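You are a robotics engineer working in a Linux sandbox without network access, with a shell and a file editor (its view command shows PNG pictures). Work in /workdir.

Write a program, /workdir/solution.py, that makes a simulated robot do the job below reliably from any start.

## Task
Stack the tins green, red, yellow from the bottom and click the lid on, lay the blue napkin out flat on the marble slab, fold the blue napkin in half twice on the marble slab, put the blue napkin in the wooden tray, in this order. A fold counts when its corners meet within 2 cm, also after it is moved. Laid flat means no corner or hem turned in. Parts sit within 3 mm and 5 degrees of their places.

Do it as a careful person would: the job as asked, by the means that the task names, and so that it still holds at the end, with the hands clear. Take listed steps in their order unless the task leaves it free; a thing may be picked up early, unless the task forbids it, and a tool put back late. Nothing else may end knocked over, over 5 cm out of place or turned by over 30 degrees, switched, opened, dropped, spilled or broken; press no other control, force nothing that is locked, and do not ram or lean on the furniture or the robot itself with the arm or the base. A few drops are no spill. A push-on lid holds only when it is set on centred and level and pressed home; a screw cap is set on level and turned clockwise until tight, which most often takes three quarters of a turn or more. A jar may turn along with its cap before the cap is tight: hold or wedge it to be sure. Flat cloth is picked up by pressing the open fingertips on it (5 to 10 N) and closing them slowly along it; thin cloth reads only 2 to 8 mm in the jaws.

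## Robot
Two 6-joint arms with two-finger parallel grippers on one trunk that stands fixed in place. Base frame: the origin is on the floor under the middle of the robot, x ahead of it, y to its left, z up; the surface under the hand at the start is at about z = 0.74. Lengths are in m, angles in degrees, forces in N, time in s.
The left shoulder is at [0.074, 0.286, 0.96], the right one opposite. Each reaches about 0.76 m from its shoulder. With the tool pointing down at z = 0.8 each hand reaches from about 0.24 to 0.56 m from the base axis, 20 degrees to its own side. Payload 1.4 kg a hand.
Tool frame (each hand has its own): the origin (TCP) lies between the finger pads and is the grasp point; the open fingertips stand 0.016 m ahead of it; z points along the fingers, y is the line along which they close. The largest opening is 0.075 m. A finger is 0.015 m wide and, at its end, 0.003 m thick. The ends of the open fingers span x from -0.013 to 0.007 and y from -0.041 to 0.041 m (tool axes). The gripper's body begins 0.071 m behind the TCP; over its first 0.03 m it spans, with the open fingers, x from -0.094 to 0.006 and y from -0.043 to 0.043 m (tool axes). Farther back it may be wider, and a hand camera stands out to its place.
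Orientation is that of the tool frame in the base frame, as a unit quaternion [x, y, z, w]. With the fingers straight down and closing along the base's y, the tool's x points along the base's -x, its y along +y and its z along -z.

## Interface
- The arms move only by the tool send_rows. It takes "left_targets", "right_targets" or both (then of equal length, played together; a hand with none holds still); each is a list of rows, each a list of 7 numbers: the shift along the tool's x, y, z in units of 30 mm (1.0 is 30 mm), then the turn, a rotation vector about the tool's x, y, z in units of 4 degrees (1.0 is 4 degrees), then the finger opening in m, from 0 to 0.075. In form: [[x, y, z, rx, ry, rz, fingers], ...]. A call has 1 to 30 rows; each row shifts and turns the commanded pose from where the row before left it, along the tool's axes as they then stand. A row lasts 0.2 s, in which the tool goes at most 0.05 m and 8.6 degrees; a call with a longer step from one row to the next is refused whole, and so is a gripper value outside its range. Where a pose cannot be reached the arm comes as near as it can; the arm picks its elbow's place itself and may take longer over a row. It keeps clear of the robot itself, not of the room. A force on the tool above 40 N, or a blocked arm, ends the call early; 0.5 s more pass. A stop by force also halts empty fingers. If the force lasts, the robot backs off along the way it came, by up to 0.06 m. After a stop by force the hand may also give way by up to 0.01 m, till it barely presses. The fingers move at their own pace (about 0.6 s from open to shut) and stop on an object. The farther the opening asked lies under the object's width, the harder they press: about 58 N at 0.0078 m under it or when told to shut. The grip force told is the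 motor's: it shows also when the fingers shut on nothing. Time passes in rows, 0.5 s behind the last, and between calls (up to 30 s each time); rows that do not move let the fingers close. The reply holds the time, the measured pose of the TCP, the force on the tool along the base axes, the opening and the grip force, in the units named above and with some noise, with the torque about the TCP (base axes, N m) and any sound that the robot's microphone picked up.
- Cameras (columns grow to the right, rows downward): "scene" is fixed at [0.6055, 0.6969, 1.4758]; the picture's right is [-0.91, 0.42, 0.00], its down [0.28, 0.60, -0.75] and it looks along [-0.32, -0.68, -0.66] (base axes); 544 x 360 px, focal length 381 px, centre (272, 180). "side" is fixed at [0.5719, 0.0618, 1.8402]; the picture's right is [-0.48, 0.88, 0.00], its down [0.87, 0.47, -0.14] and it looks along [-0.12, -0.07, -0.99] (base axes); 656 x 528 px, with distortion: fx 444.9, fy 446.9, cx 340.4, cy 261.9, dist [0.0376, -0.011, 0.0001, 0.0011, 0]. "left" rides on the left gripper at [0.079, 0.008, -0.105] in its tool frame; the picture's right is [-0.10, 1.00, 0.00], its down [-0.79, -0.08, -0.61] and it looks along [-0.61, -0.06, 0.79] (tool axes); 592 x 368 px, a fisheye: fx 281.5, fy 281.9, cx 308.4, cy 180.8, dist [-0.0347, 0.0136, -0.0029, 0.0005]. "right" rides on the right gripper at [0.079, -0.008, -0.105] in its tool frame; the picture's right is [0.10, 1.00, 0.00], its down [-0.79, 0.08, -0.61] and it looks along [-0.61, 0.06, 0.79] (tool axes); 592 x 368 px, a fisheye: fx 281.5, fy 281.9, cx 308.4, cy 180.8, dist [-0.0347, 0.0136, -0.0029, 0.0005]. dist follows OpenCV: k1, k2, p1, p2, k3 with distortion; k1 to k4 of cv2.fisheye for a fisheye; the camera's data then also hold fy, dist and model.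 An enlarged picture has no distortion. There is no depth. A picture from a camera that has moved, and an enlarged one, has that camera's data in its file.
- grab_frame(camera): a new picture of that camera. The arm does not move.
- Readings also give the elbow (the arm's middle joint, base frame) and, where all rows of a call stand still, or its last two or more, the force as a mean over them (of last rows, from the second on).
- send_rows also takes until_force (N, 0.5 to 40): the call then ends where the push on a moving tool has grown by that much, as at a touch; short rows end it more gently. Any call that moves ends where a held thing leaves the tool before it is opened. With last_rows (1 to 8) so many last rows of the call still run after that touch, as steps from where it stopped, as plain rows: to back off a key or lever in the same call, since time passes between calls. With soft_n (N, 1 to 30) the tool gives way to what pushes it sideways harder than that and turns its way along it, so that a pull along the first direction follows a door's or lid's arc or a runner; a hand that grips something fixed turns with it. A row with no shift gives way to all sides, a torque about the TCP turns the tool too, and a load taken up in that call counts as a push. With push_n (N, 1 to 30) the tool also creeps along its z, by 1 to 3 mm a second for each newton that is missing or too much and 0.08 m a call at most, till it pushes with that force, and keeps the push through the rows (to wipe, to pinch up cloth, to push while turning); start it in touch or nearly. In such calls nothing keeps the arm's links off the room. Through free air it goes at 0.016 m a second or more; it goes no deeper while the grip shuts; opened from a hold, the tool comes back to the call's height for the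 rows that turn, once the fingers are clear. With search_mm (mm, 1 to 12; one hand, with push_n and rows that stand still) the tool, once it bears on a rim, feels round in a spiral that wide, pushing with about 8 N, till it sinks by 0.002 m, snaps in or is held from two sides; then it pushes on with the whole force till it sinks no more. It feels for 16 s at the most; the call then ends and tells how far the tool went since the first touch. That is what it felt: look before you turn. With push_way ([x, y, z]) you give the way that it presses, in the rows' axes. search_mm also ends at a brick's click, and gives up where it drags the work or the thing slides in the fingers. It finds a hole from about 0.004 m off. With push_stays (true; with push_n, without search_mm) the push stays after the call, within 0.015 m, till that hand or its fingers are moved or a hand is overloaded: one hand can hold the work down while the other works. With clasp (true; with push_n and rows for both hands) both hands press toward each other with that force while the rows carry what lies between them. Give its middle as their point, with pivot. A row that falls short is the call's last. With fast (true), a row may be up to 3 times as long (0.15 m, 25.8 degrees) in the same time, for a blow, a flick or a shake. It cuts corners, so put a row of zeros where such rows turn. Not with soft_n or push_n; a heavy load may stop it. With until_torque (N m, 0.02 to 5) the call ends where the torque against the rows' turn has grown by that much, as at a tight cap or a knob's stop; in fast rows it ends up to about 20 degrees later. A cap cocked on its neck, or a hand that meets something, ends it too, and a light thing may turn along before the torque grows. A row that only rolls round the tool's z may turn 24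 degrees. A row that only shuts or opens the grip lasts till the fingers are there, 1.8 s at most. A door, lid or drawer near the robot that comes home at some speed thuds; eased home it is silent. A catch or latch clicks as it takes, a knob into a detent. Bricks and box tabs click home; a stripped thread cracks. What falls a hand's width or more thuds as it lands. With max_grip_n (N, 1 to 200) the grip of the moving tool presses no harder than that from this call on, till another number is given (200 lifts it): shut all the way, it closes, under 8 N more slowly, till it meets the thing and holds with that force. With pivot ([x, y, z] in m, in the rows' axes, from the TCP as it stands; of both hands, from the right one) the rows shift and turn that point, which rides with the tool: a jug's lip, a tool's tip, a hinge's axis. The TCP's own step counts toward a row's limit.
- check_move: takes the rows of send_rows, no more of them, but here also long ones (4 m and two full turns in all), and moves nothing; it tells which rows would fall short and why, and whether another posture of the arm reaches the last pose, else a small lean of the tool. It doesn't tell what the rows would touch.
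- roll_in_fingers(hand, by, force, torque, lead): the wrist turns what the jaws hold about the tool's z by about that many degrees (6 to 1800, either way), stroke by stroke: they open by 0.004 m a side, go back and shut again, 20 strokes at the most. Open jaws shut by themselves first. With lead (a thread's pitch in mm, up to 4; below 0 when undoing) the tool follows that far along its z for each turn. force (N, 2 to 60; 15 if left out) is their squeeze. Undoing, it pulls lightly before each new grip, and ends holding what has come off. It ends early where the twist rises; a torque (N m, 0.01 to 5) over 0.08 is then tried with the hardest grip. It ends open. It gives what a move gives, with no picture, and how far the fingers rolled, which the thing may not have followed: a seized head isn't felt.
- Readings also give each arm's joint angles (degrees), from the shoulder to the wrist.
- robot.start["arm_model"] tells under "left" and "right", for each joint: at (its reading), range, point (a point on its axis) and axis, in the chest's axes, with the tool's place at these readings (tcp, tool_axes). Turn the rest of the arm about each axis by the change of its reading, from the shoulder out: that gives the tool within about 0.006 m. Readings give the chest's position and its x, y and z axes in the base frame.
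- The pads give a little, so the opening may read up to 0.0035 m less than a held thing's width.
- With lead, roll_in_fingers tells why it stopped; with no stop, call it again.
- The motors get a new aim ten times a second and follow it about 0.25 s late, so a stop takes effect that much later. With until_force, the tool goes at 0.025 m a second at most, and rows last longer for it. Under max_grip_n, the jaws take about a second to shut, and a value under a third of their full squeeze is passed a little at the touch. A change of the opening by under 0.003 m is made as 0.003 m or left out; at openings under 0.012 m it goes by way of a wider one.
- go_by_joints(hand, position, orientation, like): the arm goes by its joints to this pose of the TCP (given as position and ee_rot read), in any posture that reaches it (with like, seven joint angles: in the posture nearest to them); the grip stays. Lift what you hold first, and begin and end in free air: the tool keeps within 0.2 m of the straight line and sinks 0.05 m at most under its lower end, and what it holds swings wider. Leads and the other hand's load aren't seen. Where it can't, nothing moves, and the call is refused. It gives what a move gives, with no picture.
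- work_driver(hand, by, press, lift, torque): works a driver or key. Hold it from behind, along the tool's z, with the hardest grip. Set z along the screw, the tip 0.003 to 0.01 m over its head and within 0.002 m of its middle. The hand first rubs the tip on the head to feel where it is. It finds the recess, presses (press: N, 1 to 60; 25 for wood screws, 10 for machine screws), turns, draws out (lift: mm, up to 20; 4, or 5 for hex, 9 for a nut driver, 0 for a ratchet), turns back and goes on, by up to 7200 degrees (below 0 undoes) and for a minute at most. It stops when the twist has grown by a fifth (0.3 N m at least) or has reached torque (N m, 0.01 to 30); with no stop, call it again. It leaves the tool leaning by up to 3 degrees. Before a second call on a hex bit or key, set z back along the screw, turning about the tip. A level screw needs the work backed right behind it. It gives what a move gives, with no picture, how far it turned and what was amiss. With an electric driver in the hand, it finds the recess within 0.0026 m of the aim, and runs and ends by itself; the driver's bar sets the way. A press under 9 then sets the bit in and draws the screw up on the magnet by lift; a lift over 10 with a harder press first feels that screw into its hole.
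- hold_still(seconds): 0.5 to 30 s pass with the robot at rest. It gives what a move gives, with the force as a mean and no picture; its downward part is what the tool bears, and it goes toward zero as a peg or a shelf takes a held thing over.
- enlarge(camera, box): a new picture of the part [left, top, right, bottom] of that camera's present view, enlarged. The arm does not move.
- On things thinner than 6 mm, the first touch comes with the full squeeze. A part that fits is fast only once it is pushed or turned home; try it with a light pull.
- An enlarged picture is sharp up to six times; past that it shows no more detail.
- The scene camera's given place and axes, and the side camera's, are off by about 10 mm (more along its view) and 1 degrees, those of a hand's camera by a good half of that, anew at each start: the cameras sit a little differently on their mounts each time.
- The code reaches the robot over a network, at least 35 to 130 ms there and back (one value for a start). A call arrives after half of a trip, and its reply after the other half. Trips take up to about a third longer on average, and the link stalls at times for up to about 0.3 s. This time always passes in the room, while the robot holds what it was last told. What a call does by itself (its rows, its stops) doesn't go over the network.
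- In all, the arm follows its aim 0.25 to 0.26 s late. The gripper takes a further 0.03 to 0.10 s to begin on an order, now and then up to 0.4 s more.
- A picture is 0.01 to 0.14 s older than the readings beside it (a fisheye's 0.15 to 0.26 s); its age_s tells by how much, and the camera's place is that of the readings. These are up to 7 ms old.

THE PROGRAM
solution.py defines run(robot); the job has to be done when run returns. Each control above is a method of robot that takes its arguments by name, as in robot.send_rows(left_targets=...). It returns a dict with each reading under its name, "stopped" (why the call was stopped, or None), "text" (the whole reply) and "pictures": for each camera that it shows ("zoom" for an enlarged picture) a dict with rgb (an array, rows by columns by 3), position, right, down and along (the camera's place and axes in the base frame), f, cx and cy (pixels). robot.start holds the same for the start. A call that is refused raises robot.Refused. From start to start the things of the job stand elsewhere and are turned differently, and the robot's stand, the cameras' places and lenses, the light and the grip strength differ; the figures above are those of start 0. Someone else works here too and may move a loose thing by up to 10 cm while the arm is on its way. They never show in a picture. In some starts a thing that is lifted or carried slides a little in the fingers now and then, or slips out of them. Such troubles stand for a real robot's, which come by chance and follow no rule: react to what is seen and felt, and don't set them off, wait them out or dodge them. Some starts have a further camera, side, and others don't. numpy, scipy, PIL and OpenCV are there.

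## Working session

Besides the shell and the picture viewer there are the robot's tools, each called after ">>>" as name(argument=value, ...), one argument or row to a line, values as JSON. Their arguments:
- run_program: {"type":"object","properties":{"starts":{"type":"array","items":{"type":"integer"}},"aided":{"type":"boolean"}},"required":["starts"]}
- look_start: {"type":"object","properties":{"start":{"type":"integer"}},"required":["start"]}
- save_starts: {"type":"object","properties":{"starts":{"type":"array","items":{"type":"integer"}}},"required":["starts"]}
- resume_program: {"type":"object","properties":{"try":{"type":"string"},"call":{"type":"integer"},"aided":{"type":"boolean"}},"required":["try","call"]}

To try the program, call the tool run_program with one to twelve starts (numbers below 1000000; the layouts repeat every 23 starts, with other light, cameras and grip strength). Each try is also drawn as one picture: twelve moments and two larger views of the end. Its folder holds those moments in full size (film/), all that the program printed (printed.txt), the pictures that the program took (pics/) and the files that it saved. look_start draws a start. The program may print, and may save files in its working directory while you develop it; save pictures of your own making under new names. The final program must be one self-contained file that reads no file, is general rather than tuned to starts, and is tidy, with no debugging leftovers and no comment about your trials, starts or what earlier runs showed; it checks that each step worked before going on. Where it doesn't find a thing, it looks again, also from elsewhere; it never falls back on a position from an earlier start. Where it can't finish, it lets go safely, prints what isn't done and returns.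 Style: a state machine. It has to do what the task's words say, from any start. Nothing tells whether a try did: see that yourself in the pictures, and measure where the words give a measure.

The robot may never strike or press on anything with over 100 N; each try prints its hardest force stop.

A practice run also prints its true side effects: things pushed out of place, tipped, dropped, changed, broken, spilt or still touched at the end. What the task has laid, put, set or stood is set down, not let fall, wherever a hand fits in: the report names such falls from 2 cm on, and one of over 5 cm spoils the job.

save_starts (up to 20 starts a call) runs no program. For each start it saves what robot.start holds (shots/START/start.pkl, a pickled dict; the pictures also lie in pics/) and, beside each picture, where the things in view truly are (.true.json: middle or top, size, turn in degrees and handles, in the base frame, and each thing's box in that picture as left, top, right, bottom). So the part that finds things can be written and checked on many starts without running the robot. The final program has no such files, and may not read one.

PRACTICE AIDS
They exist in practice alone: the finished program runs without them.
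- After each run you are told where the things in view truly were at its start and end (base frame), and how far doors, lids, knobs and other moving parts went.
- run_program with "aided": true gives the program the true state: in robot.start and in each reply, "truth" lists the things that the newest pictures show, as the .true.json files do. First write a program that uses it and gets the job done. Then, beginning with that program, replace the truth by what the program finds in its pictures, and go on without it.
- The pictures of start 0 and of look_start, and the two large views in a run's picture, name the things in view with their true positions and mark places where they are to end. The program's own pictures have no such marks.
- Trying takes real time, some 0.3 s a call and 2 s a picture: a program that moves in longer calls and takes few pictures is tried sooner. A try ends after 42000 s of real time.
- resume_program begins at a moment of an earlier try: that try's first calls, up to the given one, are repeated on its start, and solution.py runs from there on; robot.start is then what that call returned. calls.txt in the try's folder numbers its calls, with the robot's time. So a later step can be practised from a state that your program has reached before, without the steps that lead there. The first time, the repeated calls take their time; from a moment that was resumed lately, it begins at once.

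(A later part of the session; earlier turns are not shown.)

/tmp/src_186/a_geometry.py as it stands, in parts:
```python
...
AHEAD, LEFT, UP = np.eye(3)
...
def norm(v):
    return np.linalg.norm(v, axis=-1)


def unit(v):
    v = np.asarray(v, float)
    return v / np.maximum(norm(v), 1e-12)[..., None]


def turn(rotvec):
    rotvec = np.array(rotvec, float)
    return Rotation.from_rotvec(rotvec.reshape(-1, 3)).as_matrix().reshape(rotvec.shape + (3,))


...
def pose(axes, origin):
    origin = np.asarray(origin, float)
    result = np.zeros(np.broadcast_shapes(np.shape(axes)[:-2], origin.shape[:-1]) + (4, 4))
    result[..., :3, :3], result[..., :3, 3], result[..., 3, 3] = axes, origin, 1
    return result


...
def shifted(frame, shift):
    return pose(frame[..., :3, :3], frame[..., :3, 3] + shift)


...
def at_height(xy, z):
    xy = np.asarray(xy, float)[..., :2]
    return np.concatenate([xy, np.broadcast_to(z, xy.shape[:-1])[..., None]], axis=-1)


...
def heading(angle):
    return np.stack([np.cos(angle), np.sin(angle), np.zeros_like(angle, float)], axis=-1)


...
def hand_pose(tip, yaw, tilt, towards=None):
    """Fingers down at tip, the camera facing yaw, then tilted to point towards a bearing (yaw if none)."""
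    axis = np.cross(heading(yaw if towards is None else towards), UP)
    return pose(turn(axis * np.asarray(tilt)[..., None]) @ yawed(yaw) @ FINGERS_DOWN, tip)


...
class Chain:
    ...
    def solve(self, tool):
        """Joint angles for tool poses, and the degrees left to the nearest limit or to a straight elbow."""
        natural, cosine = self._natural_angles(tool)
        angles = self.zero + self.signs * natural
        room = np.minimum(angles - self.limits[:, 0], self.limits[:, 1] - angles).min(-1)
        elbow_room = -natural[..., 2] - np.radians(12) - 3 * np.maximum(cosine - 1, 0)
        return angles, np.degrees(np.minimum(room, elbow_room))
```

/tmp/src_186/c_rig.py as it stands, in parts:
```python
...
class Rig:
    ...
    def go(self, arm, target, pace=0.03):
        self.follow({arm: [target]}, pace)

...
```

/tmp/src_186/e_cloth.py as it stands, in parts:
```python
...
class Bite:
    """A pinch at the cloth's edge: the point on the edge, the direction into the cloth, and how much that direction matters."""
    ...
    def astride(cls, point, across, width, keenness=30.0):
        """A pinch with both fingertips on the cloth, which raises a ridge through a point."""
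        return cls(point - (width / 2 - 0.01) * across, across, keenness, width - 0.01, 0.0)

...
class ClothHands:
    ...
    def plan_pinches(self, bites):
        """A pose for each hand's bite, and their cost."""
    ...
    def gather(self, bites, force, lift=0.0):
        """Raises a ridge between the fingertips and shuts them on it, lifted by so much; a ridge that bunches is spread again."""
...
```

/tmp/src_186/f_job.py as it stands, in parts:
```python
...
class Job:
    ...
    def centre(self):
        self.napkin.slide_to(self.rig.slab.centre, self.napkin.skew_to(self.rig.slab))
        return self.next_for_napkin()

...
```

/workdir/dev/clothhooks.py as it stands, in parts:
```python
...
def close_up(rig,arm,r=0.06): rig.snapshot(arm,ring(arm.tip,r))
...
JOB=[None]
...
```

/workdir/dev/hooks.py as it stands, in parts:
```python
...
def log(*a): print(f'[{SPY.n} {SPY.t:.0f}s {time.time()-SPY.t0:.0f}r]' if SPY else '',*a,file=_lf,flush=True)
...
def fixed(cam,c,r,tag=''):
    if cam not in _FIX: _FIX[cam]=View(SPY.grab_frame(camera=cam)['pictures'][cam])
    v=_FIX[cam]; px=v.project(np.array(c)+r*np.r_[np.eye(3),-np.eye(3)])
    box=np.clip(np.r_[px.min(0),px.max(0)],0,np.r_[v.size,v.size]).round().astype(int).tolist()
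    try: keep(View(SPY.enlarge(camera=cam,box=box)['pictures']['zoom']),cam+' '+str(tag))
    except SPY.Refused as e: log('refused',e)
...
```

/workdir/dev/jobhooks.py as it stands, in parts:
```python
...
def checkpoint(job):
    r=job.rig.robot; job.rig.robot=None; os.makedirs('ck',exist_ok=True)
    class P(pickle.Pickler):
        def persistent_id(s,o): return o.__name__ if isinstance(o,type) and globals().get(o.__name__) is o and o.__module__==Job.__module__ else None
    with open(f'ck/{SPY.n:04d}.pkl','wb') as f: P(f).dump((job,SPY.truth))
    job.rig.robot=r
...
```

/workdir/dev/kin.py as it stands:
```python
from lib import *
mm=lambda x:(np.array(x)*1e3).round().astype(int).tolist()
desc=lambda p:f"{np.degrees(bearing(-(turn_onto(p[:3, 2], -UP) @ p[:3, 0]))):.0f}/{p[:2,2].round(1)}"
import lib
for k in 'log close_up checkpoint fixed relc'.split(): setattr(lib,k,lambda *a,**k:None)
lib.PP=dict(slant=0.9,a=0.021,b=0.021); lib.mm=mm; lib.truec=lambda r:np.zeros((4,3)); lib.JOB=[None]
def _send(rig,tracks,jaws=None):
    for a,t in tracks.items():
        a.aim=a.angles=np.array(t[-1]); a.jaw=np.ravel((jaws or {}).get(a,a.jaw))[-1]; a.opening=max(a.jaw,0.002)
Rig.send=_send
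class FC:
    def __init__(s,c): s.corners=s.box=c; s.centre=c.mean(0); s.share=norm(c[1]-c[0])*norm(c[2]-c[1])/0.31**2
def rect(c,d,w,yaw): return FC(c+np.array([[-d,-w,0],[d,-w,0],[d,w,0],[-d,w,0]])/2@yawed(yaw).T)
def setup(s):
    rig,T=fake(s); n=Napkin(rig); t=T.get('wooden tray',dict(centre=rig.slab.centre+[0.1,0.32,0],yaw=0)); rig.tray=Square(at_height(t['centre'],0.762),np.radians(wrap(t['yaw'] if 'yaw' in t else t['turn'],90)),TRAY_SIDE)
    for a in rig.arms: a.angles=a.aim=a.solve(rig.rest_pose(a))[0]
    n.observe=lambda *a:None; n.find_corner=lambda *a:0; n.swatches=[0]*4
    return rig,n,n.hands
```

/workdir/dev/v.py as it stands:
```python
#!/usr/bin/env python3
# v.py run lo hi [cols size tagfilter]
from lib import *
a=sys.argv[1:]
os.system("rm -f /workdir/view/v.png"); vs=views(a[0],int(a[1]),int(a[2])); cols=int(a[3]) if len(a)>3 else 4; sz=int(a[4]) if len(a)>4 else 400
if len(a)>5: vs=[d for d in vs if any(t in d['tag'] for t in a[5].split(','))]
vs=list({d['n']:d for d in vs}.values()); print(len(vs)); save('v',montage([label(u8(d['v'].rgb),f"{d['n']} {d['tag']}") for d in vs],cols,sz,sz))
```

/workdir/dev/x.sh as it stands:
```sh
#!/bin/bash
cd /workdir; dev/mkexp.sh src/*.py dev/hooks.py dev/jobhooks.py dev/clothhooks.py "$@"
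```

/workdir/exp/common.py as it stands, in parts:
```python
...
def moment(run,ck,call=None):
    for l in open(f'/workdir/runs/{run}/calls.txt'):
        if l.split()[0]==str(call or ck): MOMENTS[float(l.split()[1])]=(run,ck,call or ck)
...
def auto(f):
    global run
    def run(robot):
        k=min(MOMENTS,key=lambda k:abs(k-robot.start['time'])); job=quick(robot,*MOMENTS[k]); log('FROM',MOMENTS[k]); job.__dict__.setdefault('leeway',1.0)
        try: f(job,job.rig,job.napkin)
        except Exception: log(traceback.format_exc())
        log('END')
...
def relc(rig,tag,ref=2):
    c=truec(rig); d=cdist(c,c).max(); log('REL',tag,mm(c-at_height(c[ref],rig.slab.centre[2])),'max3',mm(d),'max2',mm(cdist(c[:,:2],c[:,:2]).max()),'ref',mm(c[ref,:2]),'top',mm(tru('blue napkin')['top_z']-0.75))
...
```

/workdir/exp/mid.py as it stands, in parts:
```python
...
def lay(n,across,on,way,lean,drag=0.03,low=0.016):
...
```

View /workdir/view/v.png

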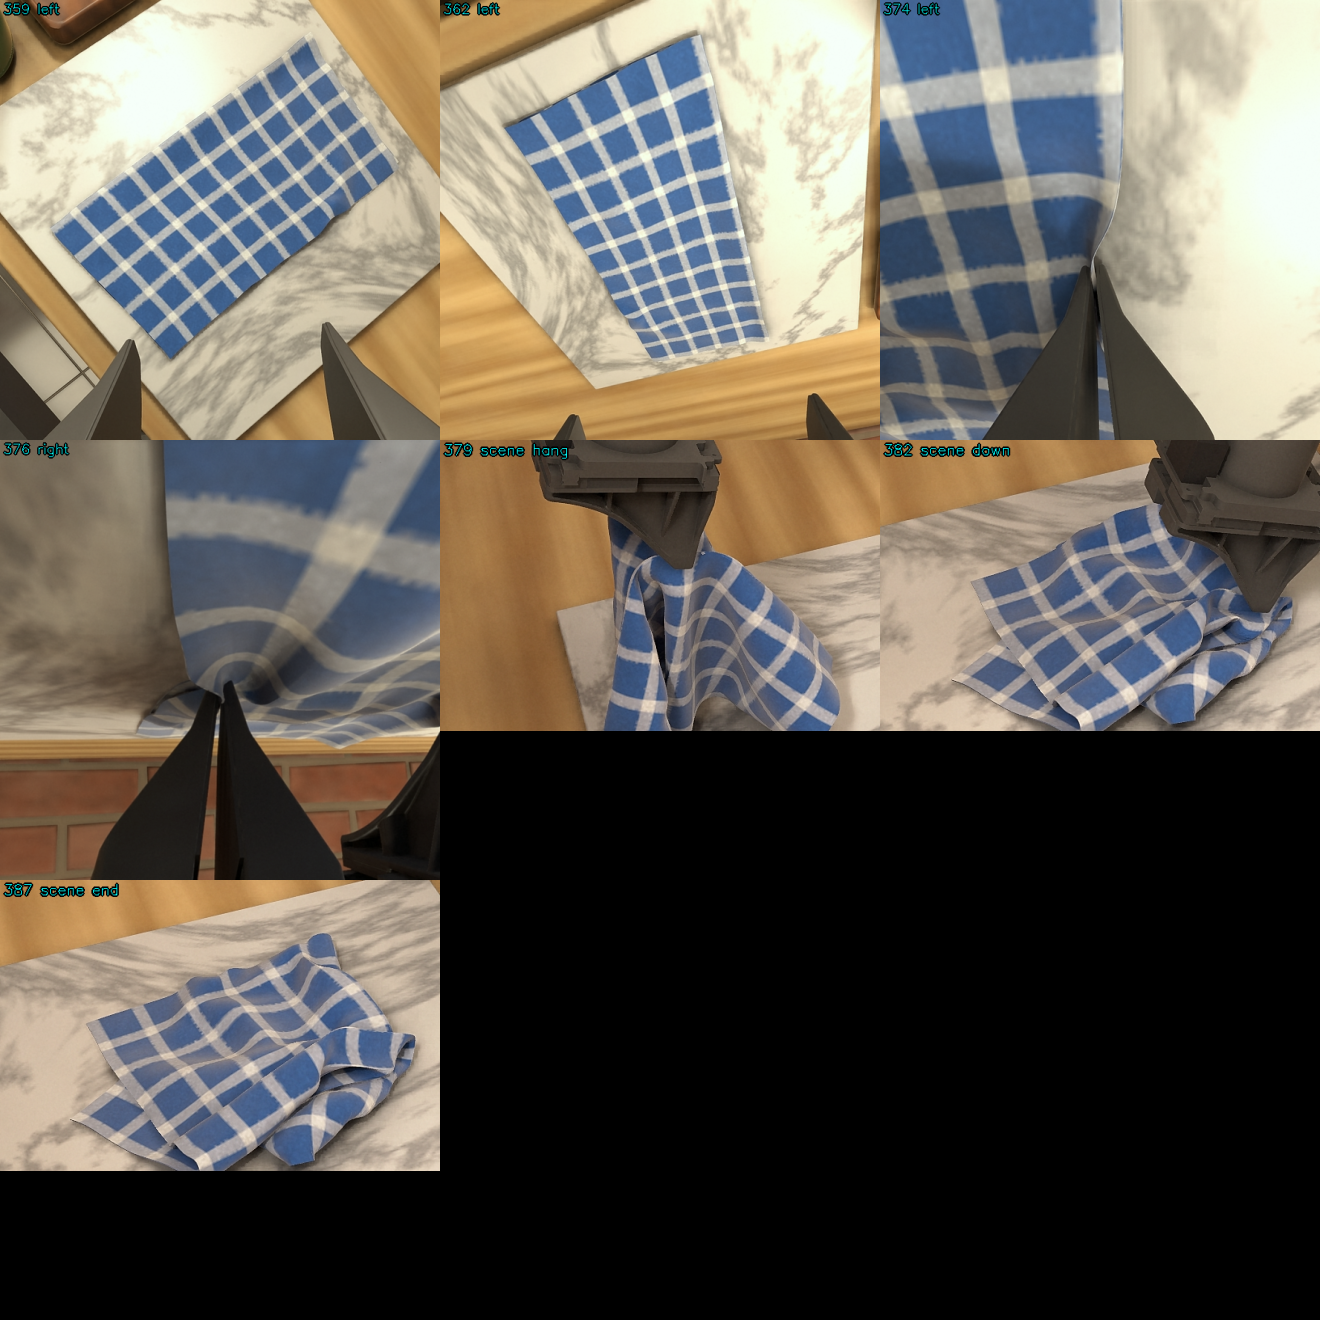

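```bash
cd /workdir && cat >> exp/mid.py <<'EOF'
def take3(n,up=0.04,ih=0.02,ic=0.016,wh=0.042,wc=0.042,fh=7,fc=7):
    rig,h=n.rig,n.hands; c=at_height(n.cloth.corners,rig.slab.centre[2]); hem,crease=c[:2].mean(0),c[2:].mean(0); across=unit(crease-hem); on=np.cross(across,UP); L,R=rig.arms
    bites={L:Bite.astride(crease-ic*across,on,wc),R:Bite.astride(hem+ih*across,on,wh)}
    if not h.holders:
        p=h.plan_pinches(bites)[0][L]; bites[L].later=lambda poses,yaws:norm(poses[:,:3,:3]-p[:3,:3]).sum(-1)*10
        h.gather({L:bites[L]},fc); close_up(rig,L,0.08); checkpoint(JOB[0]); log('CK')
    rig.go(L,shifted(L.pose,up*UP-(0.138-np.sqrt(0.138**2-up**2))*across),0.01); fixed('scene',c.mean(0),0.13,'tent'); relc(rig,'tent')
    try: h.gather({R:bites[R]},fh)
    finally: close_up(rig,R,0.08)
    return across,on
EOF
cat > exp/k.py <<'EOF'
moment('187_start15',362)
def f(job,rig,n):
    JOB[0]=job
    a,on=take3(n); checkpoint(job); log('CK'); lay(n,a,on,-on,0.6)
auto(f)
EOF
dev/x.sh exp/common.py exp/mid.py exp/k.py; grep -h drawn runs/17[123]_*/log.txt | cut -c1-200
```

```text
[355 512s 121r]   drawn [('left', 50.0, [-5, 16, 72], 'yaw -88 z [-0.01 -0.6  -0.8 ]'), ('right', 50.4, [2, -20, 70], 'yaw 91 z [-0.02  0.57 -0.82]')]
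[352 502s 40r]   drawn [('left', 2.4, [-2, -4, 5], 'yaw -89 z [ 0.01 -0.58 -0.81]'), ('right', 2.8, [0, 1, 3], 'yaw 91 z [-0.02  0.58 -0.82]')]
[353 533s 309r]   drawn [('left', 41.6, [4, 4, 76], 'yaw 72 z [-0.09 -0.29 -0.95]'), ('right', 42.3, [-5, -19, 68], 'yaw 71 z [ 0.17  0.54 -0.82]')]
```

>>> resume_program(
  try="187_start15",
  call=362,
  aided=true,
)

```text
start 15: the program ran to its end; ended at 560 s after 26 calls; force stops 0; side effects: lunch napkin is still touched; picture: runs/188_start15/film.png
truly, at the start (base frame, m): green tiffin tin middle [0.295, 0.54, 0.763], turned -90.0 degrees; red tiffin tin middle [0.307, 0.056, 0.763], turned -113.0 degrees; yellow tiffin tin middle [0.277, 0.66, 0.763], turned 119.0 degrees; tiffin lid middle [0.272, -0.083, 0.754], turned 131.0 degrees; blue napkin middle [0.556, 0.024, 0.76], its own corners [[0.559, 0.053, 0.741], [0.631, -0.002, 0.742], [0.59, 0.061, 0.778], [0.464, 0.024, 0.741]], 21% lying open; marble slab top [0.41, 0.29, 0.75], turned -90.0 degrees; lunch tray top [0.468, 0.6, 0.745], turned -89.0 degrees; wooden tray middle [0.468, 0.6, 0.751], turned -89.0 degrees
truly, at the end (base frame, m): green tiffin tin middle [0.295, 0.54, 0.763], turned -90.0 degrees; red tiffin tin middle [0.295, 0.541, 0.803], turned -43.0 degrees; yellow tiffin tin middle [0.295, 0.542, 0.843], turned 121.0 degrees; tiffin lid middle [0.295, 0.542, 0.874], turned -148.0 degrees; blue napkin middle [0.409, 0.299, 0.762], its own corners [[0.559, 0.24, 0.751], [0.556, 0.237, 0.751], [0.264, 0.231, 0.753], [0.268, 0.234, 0.752]], 42% lying open; marble slab top [0.41, 0.29, 0.75], turned -90.0 degrees; lunch tray top [0.468, 0.6, 0.745], turned -89.0 degrees; wooden tray middle [0.468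, 0.6, 0.751], turned -89.0 degrees
```

```bash
cd /workdir/dev && cut -c1-220 ../runs/188*/log.txt; python3 v.py 188 0 999 3 400
```

```text
12:44:09
[362 523s 0r] FROM ('187_start15', 362, 362)
[370 536s 44r]   shut [1.8]
[370 536s 44r]   drawn [('left', 1.8, [-2, -8, 4], 'yaw 91 z [-0.   -0.31 -0.95]')]
[372 537s 53r] CK
[375 539s 69r] REL tent [[295, 9, 1], [292, 5, 1], [0, 0, 3], [3, 3, 2]] max3 295 max2 295 ref [265, 233] top 59
[383 553s 117r]   shut [0.0]
[386 559s 138r]   drawn [('right', 42.0, [-5, -29, 68], 'yaw 89 z [-0.05  0.64 -0.77]')]
[388 560s 143r] Traceback (most recent call last):
  File "solution.py", line 2385, in run
    try: f(job,job.rig,job.napkin)
         ~^^^^^^^^^^^^^^^^^^^^^^^^
  File "solution.py", line 2471, in f
    a,on=take3(n); checkpoint(job); log('CK'); lay(n,a,on,-on,0.6)
         ~~~~~^^^
  File "solution.py", line 2465, in take3
    try: h.gather({R:bites[R]},fh)
         ~~~~~~~~^^^^^^^^^^^^^^^^^
  File "solution.py", line 2247, in g
    r=f(self,*a,**k); after(self,r,*a,**k); return r
  File "solution.py", line 2330, in _gn
    try: _gather(h,bites,*a)
         ~~~~~~~^^^^^^^^^^^^
  File "solution.py", line 1607, in gather
    raise Setback("the cloth did not come up in a clean ridge")
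<run_path>.Setback: the cloth did not come up in a clean ridge

[388 560s 143r] END
3
```

View /workdir/view/v.png

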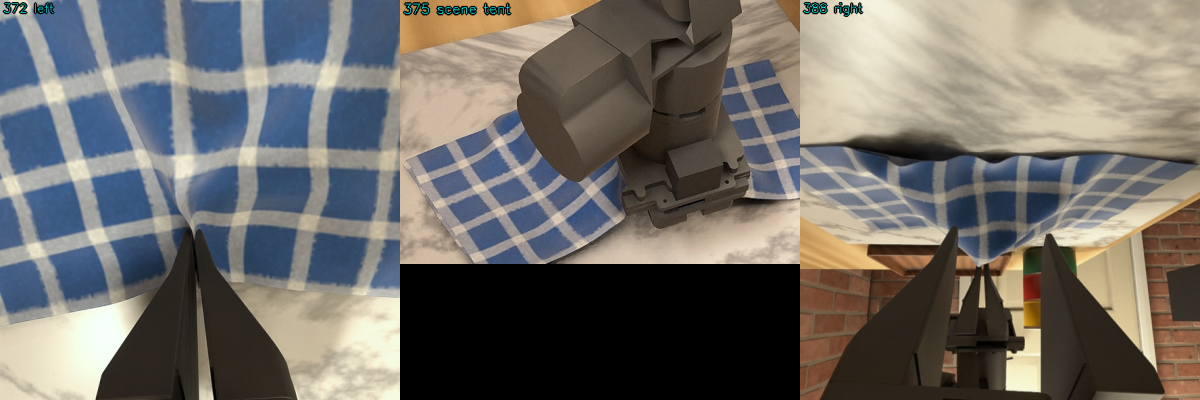

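```bash
cd /workdir/dev && cut -c1-200 ../runs/172*/log.txt | grep -E "REL|NOTE|release"; grep -h shut ../runs/17[13]*/log.txt; python3 v.py 172 0 999 3 440; grep -h -E "PP|RESULT fold_twice|SPREAD fold" ../runs/155_start5[567]/log.txt | cut -c1-210 | head -30
```

```text
[342 481s 0r] NOTE [[250, 127, 750], [562, 135, 750], [555, 290, 750], [239, 284, 750]] [[564, 143, 751], [560, 137, 751], [251, 126, 753], [252, 132, 752]]
[354 502s 43r] REL pinched [[262, 25, 1], [258, 20, 1], [0, 0, 5], [-4, 9, 2]] max3 266 max2 266 ref [280, 123] top 24
[354 502s 43r] NOTE ['yaw -89 z [ 0.01 -0.58 -0.81]', 'yaw 91 z [-0.02  0.58 -0.82]']
[356 506s 82r] REL hang [[30, 33, 17], [31, 33, 22], [0, 0, 45], [6, 23, 31]] max3 53 max2 45 ref [523, 126] top 179
[356 506s 82r] NOTE ['yaw -93 z [ 0.19 -0.59 -0.78]', 'yaw 101 z [ 0.31  0.69 -0.66]']
[359 511s 127r] REL down [[37, 29, 1], [35, 28, 1], [0, 0, 1], [18, 20, 1]] max3 47 max2 47 ref [406, 122] top 38
[359 511s 127r] NOTE ['yaw -96 z [ 0.31 -0.6  -0.74]', 'yaw 111 z [ 0.33  0.74 -0.59]']
[359 511s 127r]   release at [2.4, 2.8]
[364 524s 153r] REL released [[36, 29, 1], [34, 28, 1], [0, 0, 1], [17, 20, 1]] max3 46 max2 46 ref [407, 121] top 23
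[364 524s 153r] NOTE ['yaw 40 z [ 0.31  0.24 -0.92]', 'yaw -40 z [ 0.3  -0.25 -0.92]']
[352 506s 89r]   shut [2.1, 8.0]
[350 507s 145r]   shut [5.3, 8.0]
5
[426 577s 1052r] PP {'w1': 0.04, 'lean1': 0.6, 'drag1': 0.06, 'off2': 0.015, 'f2': 16.0, 'lift2': 0.0}
[460 640s 1274r] SPREAD fold_once [4, 4] [[462, 86, 1], [461, 82, 1], [460, -230, 1], [460, -228, 4]] top 12
[460 640s 1274r] PP {'w1': 0.04, 'lean1': 0.6, 'drag1': 0.005, 'off2': 0.015, 'f2': 8.0, 'lift2': 0.003}
[494 684s 1444r]   RESULT fold_twice 7
[498 689s 1450r] SPREAD fold_twice [14, 12, 28, 12, 19, 17] [[452, -79, 1], [442, -89, 1], [454, -91, 1], [449, -107, 1]] top 17
[556 804s 1937r] PP {'w1': 0.04, 'lean1': 0.6, 'drag1': 0.005, 'off2': 0.015, 'f2': 8.0, 'lift2': 0.0}
[589 869s 2115r] SPREAD fold_once [6, 4] [[462, 84, 1], [458, 89, 1], [448, -227, 1], [450, -226, 4]] top 14
[589 869s 2115r] PP {'w1': 0.04, 'lean1': 1.05, 'drag1': 0.005, 'off2': 0.0, 'f2': 8.0, 'lift2': 0.003}
[617 910s 2298r]   RESULT fold_twice 8
[621 913s 2303r] SPREAD fold_twice [12, 40, 24, 29, 16, 31] [[452, -96, 1], [443, -104, 3], [438, -133, 1], [439, -107, 18]] top 30
[848 1398s 4134r] PP {'w1': 0.046, 'lean1': 1.05, 'drag1': 0.005, 'off2': 0.0, 'f2': 16.0, 'lift2': 0.003}
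[885 1461s 4277r] SPREAD fold_once [17, 10] [[439, -226, 12], [440, -213, 23], [444, 92, 1], [448, 83, 1]] top 23
[885 1461s 4277r] PP {'w1': 0.046, 'lean1': 0.6, 'drag1': 0.06, 'off2': 0.0, 'f2': 16.0, 'lift2': 0.0}
[901 1498s 4408r] PP {'w1': 0.04, 'lean1': 0.6, 'drag1': 0.005, 'off2': 0.0, 'f2': 16.0, 'lift2': 0.0}
[932 1551s 4580r]   RESULT fold_twice 7
[936 1557s 4587r] SPREAD fold_twice [12, 45, 32, 38, 26, 22] [[455, -108, 13], [451, -98, 19], [429, -73, 1], [450, -79, 1]] top 20
[397 508s 1071r] PP {'w1': 0.04, 'lean1': 0.6, 'drag1': 0.06, 'off2': 0.0, 'f2': 8.0, 'lift2': 0.0}
[433 576s 1372r] SPREAD fold_once [4, 5] [[456, 449, 5], [459, 446, 6], [466, 138, 1], [462, 140, 3]] top 18
[433 576s 1372r] PP {'w1': 0.046, 'lean1': 1.05, 'drag1': 0.06, 'off2': 0.015, 'f2': 16.0, 'lift2': 0.003}
[590 928s 2786r] PP {'w1': 0.046, 'lean1': 0.6, 'drag1': 0.06, 'off2': 0.015, 'f2': 16.0, 'lift2': 0.0}
[625 987s 2967r] SPREAD fold_once [34, 21] [[462, 426, 21], [430, 426, 10], [411, 116, 7], [431, 122, 2]] top 27
[735 1218s 3709r] PP {'w1': 0.04, 'lean1': 1.05, 'drag1': 0.06, 'off2': 0.015, 'f2': 8.0, 'lift2': 0.0}
[770 1285s 3913r] SPREAD fold_once [20, 20] [[460, 432, 2], [442, 428, 9], [410, 114, 11], [425, 123, 1]] top 22
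[770 1285s 3913r] PP {'w1': 0.046, 'lean1': 0.6, 'drag1': 0.06, 'off2': 0.015, 'f2': 8.0, 'lift2': 0.003}
[790 1312s 3993r] PP {'w1': 0.04, 'lean1': 0.6, 'drag1': 0.005, 'off2': 0.015, 'f2': 8.0, 'lift2': 0.0}
[811 1348s 4142r]   RESULT fold_twice 13
[815 1352s 4146r] SPREAD fold_twice [28, 54, 38, 35, 21, 16] [[453, 265, 1], [425, 260, 1], [414, 236, 24], [424, 246, 17]] top 37
[994 1715s 5329r] PP {'w1': 0.046, 'lean1': 0.6, 'drag1': 0.06, 'off2': 0.015, 'f2': 8.0, 'lift2': 0.0}
[1029 1770s 5471r] SPREAD fold_once [27, 33] [[428, 440, 1], [444, 433, 22], [435, 128, 18], [464, 127, 2]] top 22
[336 466s 954r] PP {'w1': 0.04, 'lean1': 1.05, 'drag1': 0.06, 'off2': 0.0, 'f2': 16.0, 'lift2': 0.0}
```

View /workdir/view/v.png

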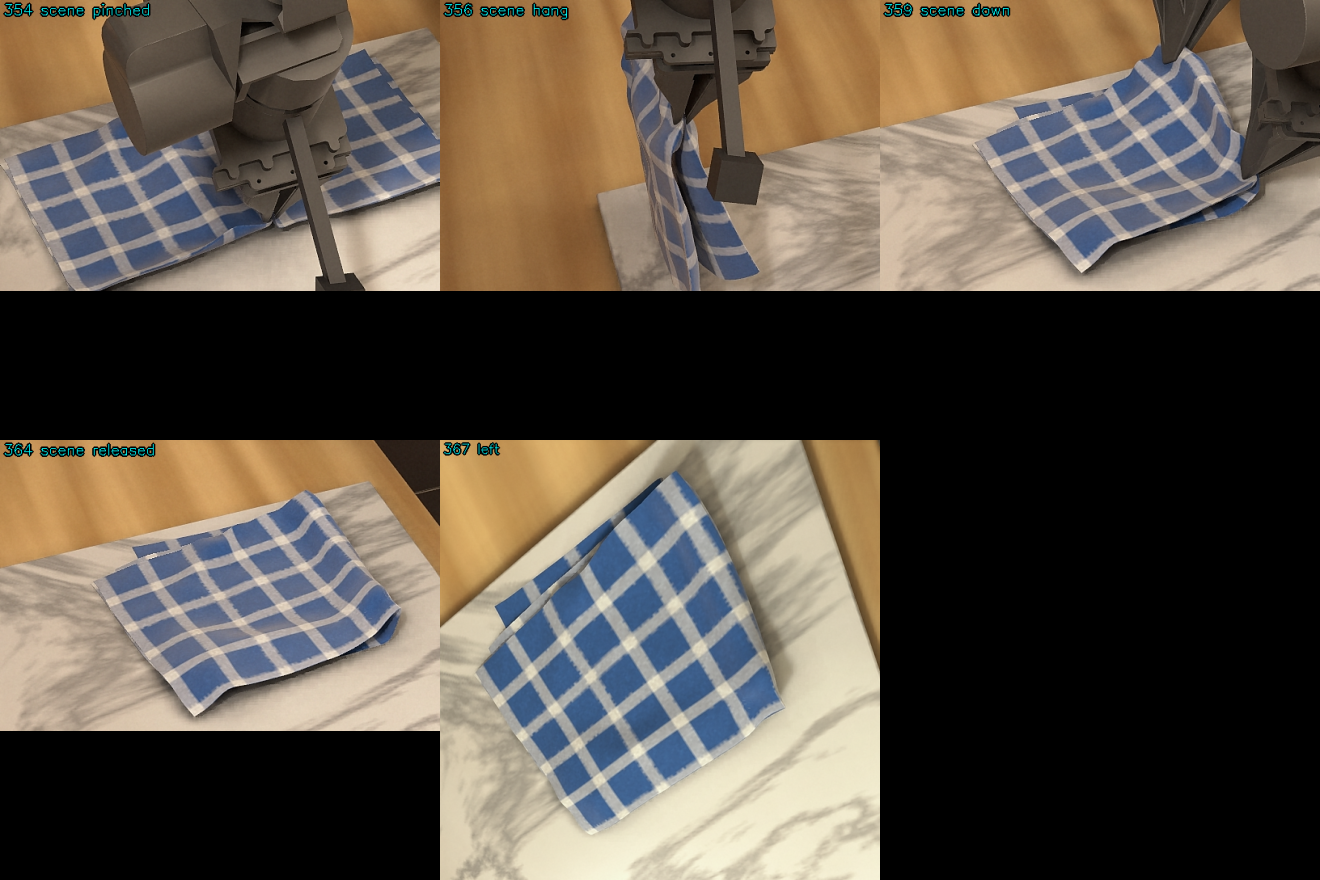

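```bash
cd /workdir/dev && cat > /tmp/t.py <<'EOF'
import sys; sys.path.insert(0,'/workdir/dev')
from kin import *
rig,n,h=setup(0); arm=rig.right
print(np.degrees(arm.chain.limits).round(), arm.chain.foot)
P=np.radians(np.arange(-40,131,5))
for y in(-0.325,-0.275,-0.225,-0.175,-0.075,-0.025,0.075):
    row=[]
    for x in(0.29,0.33,0.37,0.41,0.45):
        s=''
        for side in(1,-1):
            o=hand_pose(np.array([x,y+0.014,0.755]),P+side*np.pi/2,np.radians(62),P)
            ok=(np.minimum(arm.solve(shifted(o,-0.035*heading(P)))[1],arm.solve(o)[1])>5)
            s+=f"{'AB'[side<0]} {np.degrees(P[ok]).min():4.0f}..{np.degrees(P[ok]).max():3.0f} " if ok.any() else ' '*12
        row.append(s)
    print(y,'|'.join(row))
print('end: max flap angle for slant 45 (A,B) right hand / left hand at y+0.13')
TH=np.radians(np.arange(60,141,5))
def flap(tip,th,s,side,sign):
    p=hand_pose(tip,side*sign*np.pi/2,s,sign*np.pi/2)
    return pose(turn((th-np.pi/2)[:,None]*LEFT)@p[:3,:3],tip)
for y in(-0.28,-0.23,-0.18,-0.13,-0.03,0.02,0.12):
    row=[]
    for x in(0.42,0.46,0.5,0.54):
        s=''
        for a,sign,dy in((rig.right,1,0),(rig.left,-1,0.13)):
            for side in(1,-1):
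                ok=a.solve(flap(np.array([x,y+dy,0.765]),TH,np.radians(45),side,sign))[1]>4
                s+=f"{np.degrees(TH[ok]).max():4.0f}" if ok.any() else '   -'
            s+=' /'
        row.append(s)
    print(y,'|'.join(row))
EOF
python3 /tmp/t.py
```

```text
[[-148.  173.]
 [ -88.  118.]
 [   2.  175.]
 [ -88.   88.]
 [   2.  178.]
 [-118.  118.]] [ 0.0599 -0.2998  0.9191]
-0.325 A  -40..115 B   25..100 |A  -40..105 B   25.. 95 |A  -40..-25 B   20.. 90 |A  -40..-25 B   20.. 85 |A  -40..-20 B   15.. 80 
-0.275 A  -40..125 B   35..115 |A  -40..-15 B   35..105 |A  -40..-15 B   30..100 |A  -40..-15 B   25.. 95 |A  -40..-10 B   20.. 90 
-0.225 A  -40..130 B   45..125 |A  -40.. -5 B   45..115 |A  -40.. -5 B   40..105 |A  -40.. -5 B   35..100 |A  -40.. -5 B   30.. 95 
-0.175 A  -40..  5 B   55..130 |A  -40..  5 B   50..120 |A  -40..  0 B   45..110 |A  -40..  5 B   40..105 |A  -40..  5 B   35..100 
-0.075 A  -40.. 25 B   70..130 |A  -40.. 20 B   60..125 |A  -40.. 20 B   55..120 |A  -40.. 60 B   45..115 |A  -40.. 60 B    5..105 
-0.025 A  -35.. 30 B   70..130 |A  -35.. 30 B   65..130 |A  -35.. 70 B   15..120 |A  -35.. 65 B   10..115 |A  -35.. 65 B   10..105 
0.075 A  -15.. 85 B   30..130 |A  -20.. 85 B   30..130 |A  -20.. 80 B   25..120 |A  -15.. 75 B   20..115 |A  -15.. 75 B   15..105 
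end: max flap angle for slant 45 (A,B) right hand / left hand at y+0.13
-0.28  115 115 / 115   - /| 105 110 / 100   - /| 100 100 /  90   - /|  95  90 /  80   - /
-0.23  120 120 / 120   - /| 110 115 / 110   - /| 105 105 / 100   - /| 100  95 /  85   - /
-0.18  120 125 / 125   - /| 115 120 / 115   - /| 110 110 / 105   - /| 100 100 /  95  60 /
-0.13  125 130 / 130 140 /| 120 125 / 120 130 /| 110 115 / 110 120 /| 100 105 /  95 105 /
-0.03  130 140 / 125 135 /| 120 130 / 120 125 /| 110 120 / 110 115 /| 100 105 / 100 105 /
0.02  130   - / 125 130 /| 115   - / 115 120 /| 105  65 / 110 115 /|  95  75 / 100 105 /
0.12  120   - / 115 120 /| 105   - / 110 110 /|  95   - / 105 105 /|  85   - /  95  95 /
```

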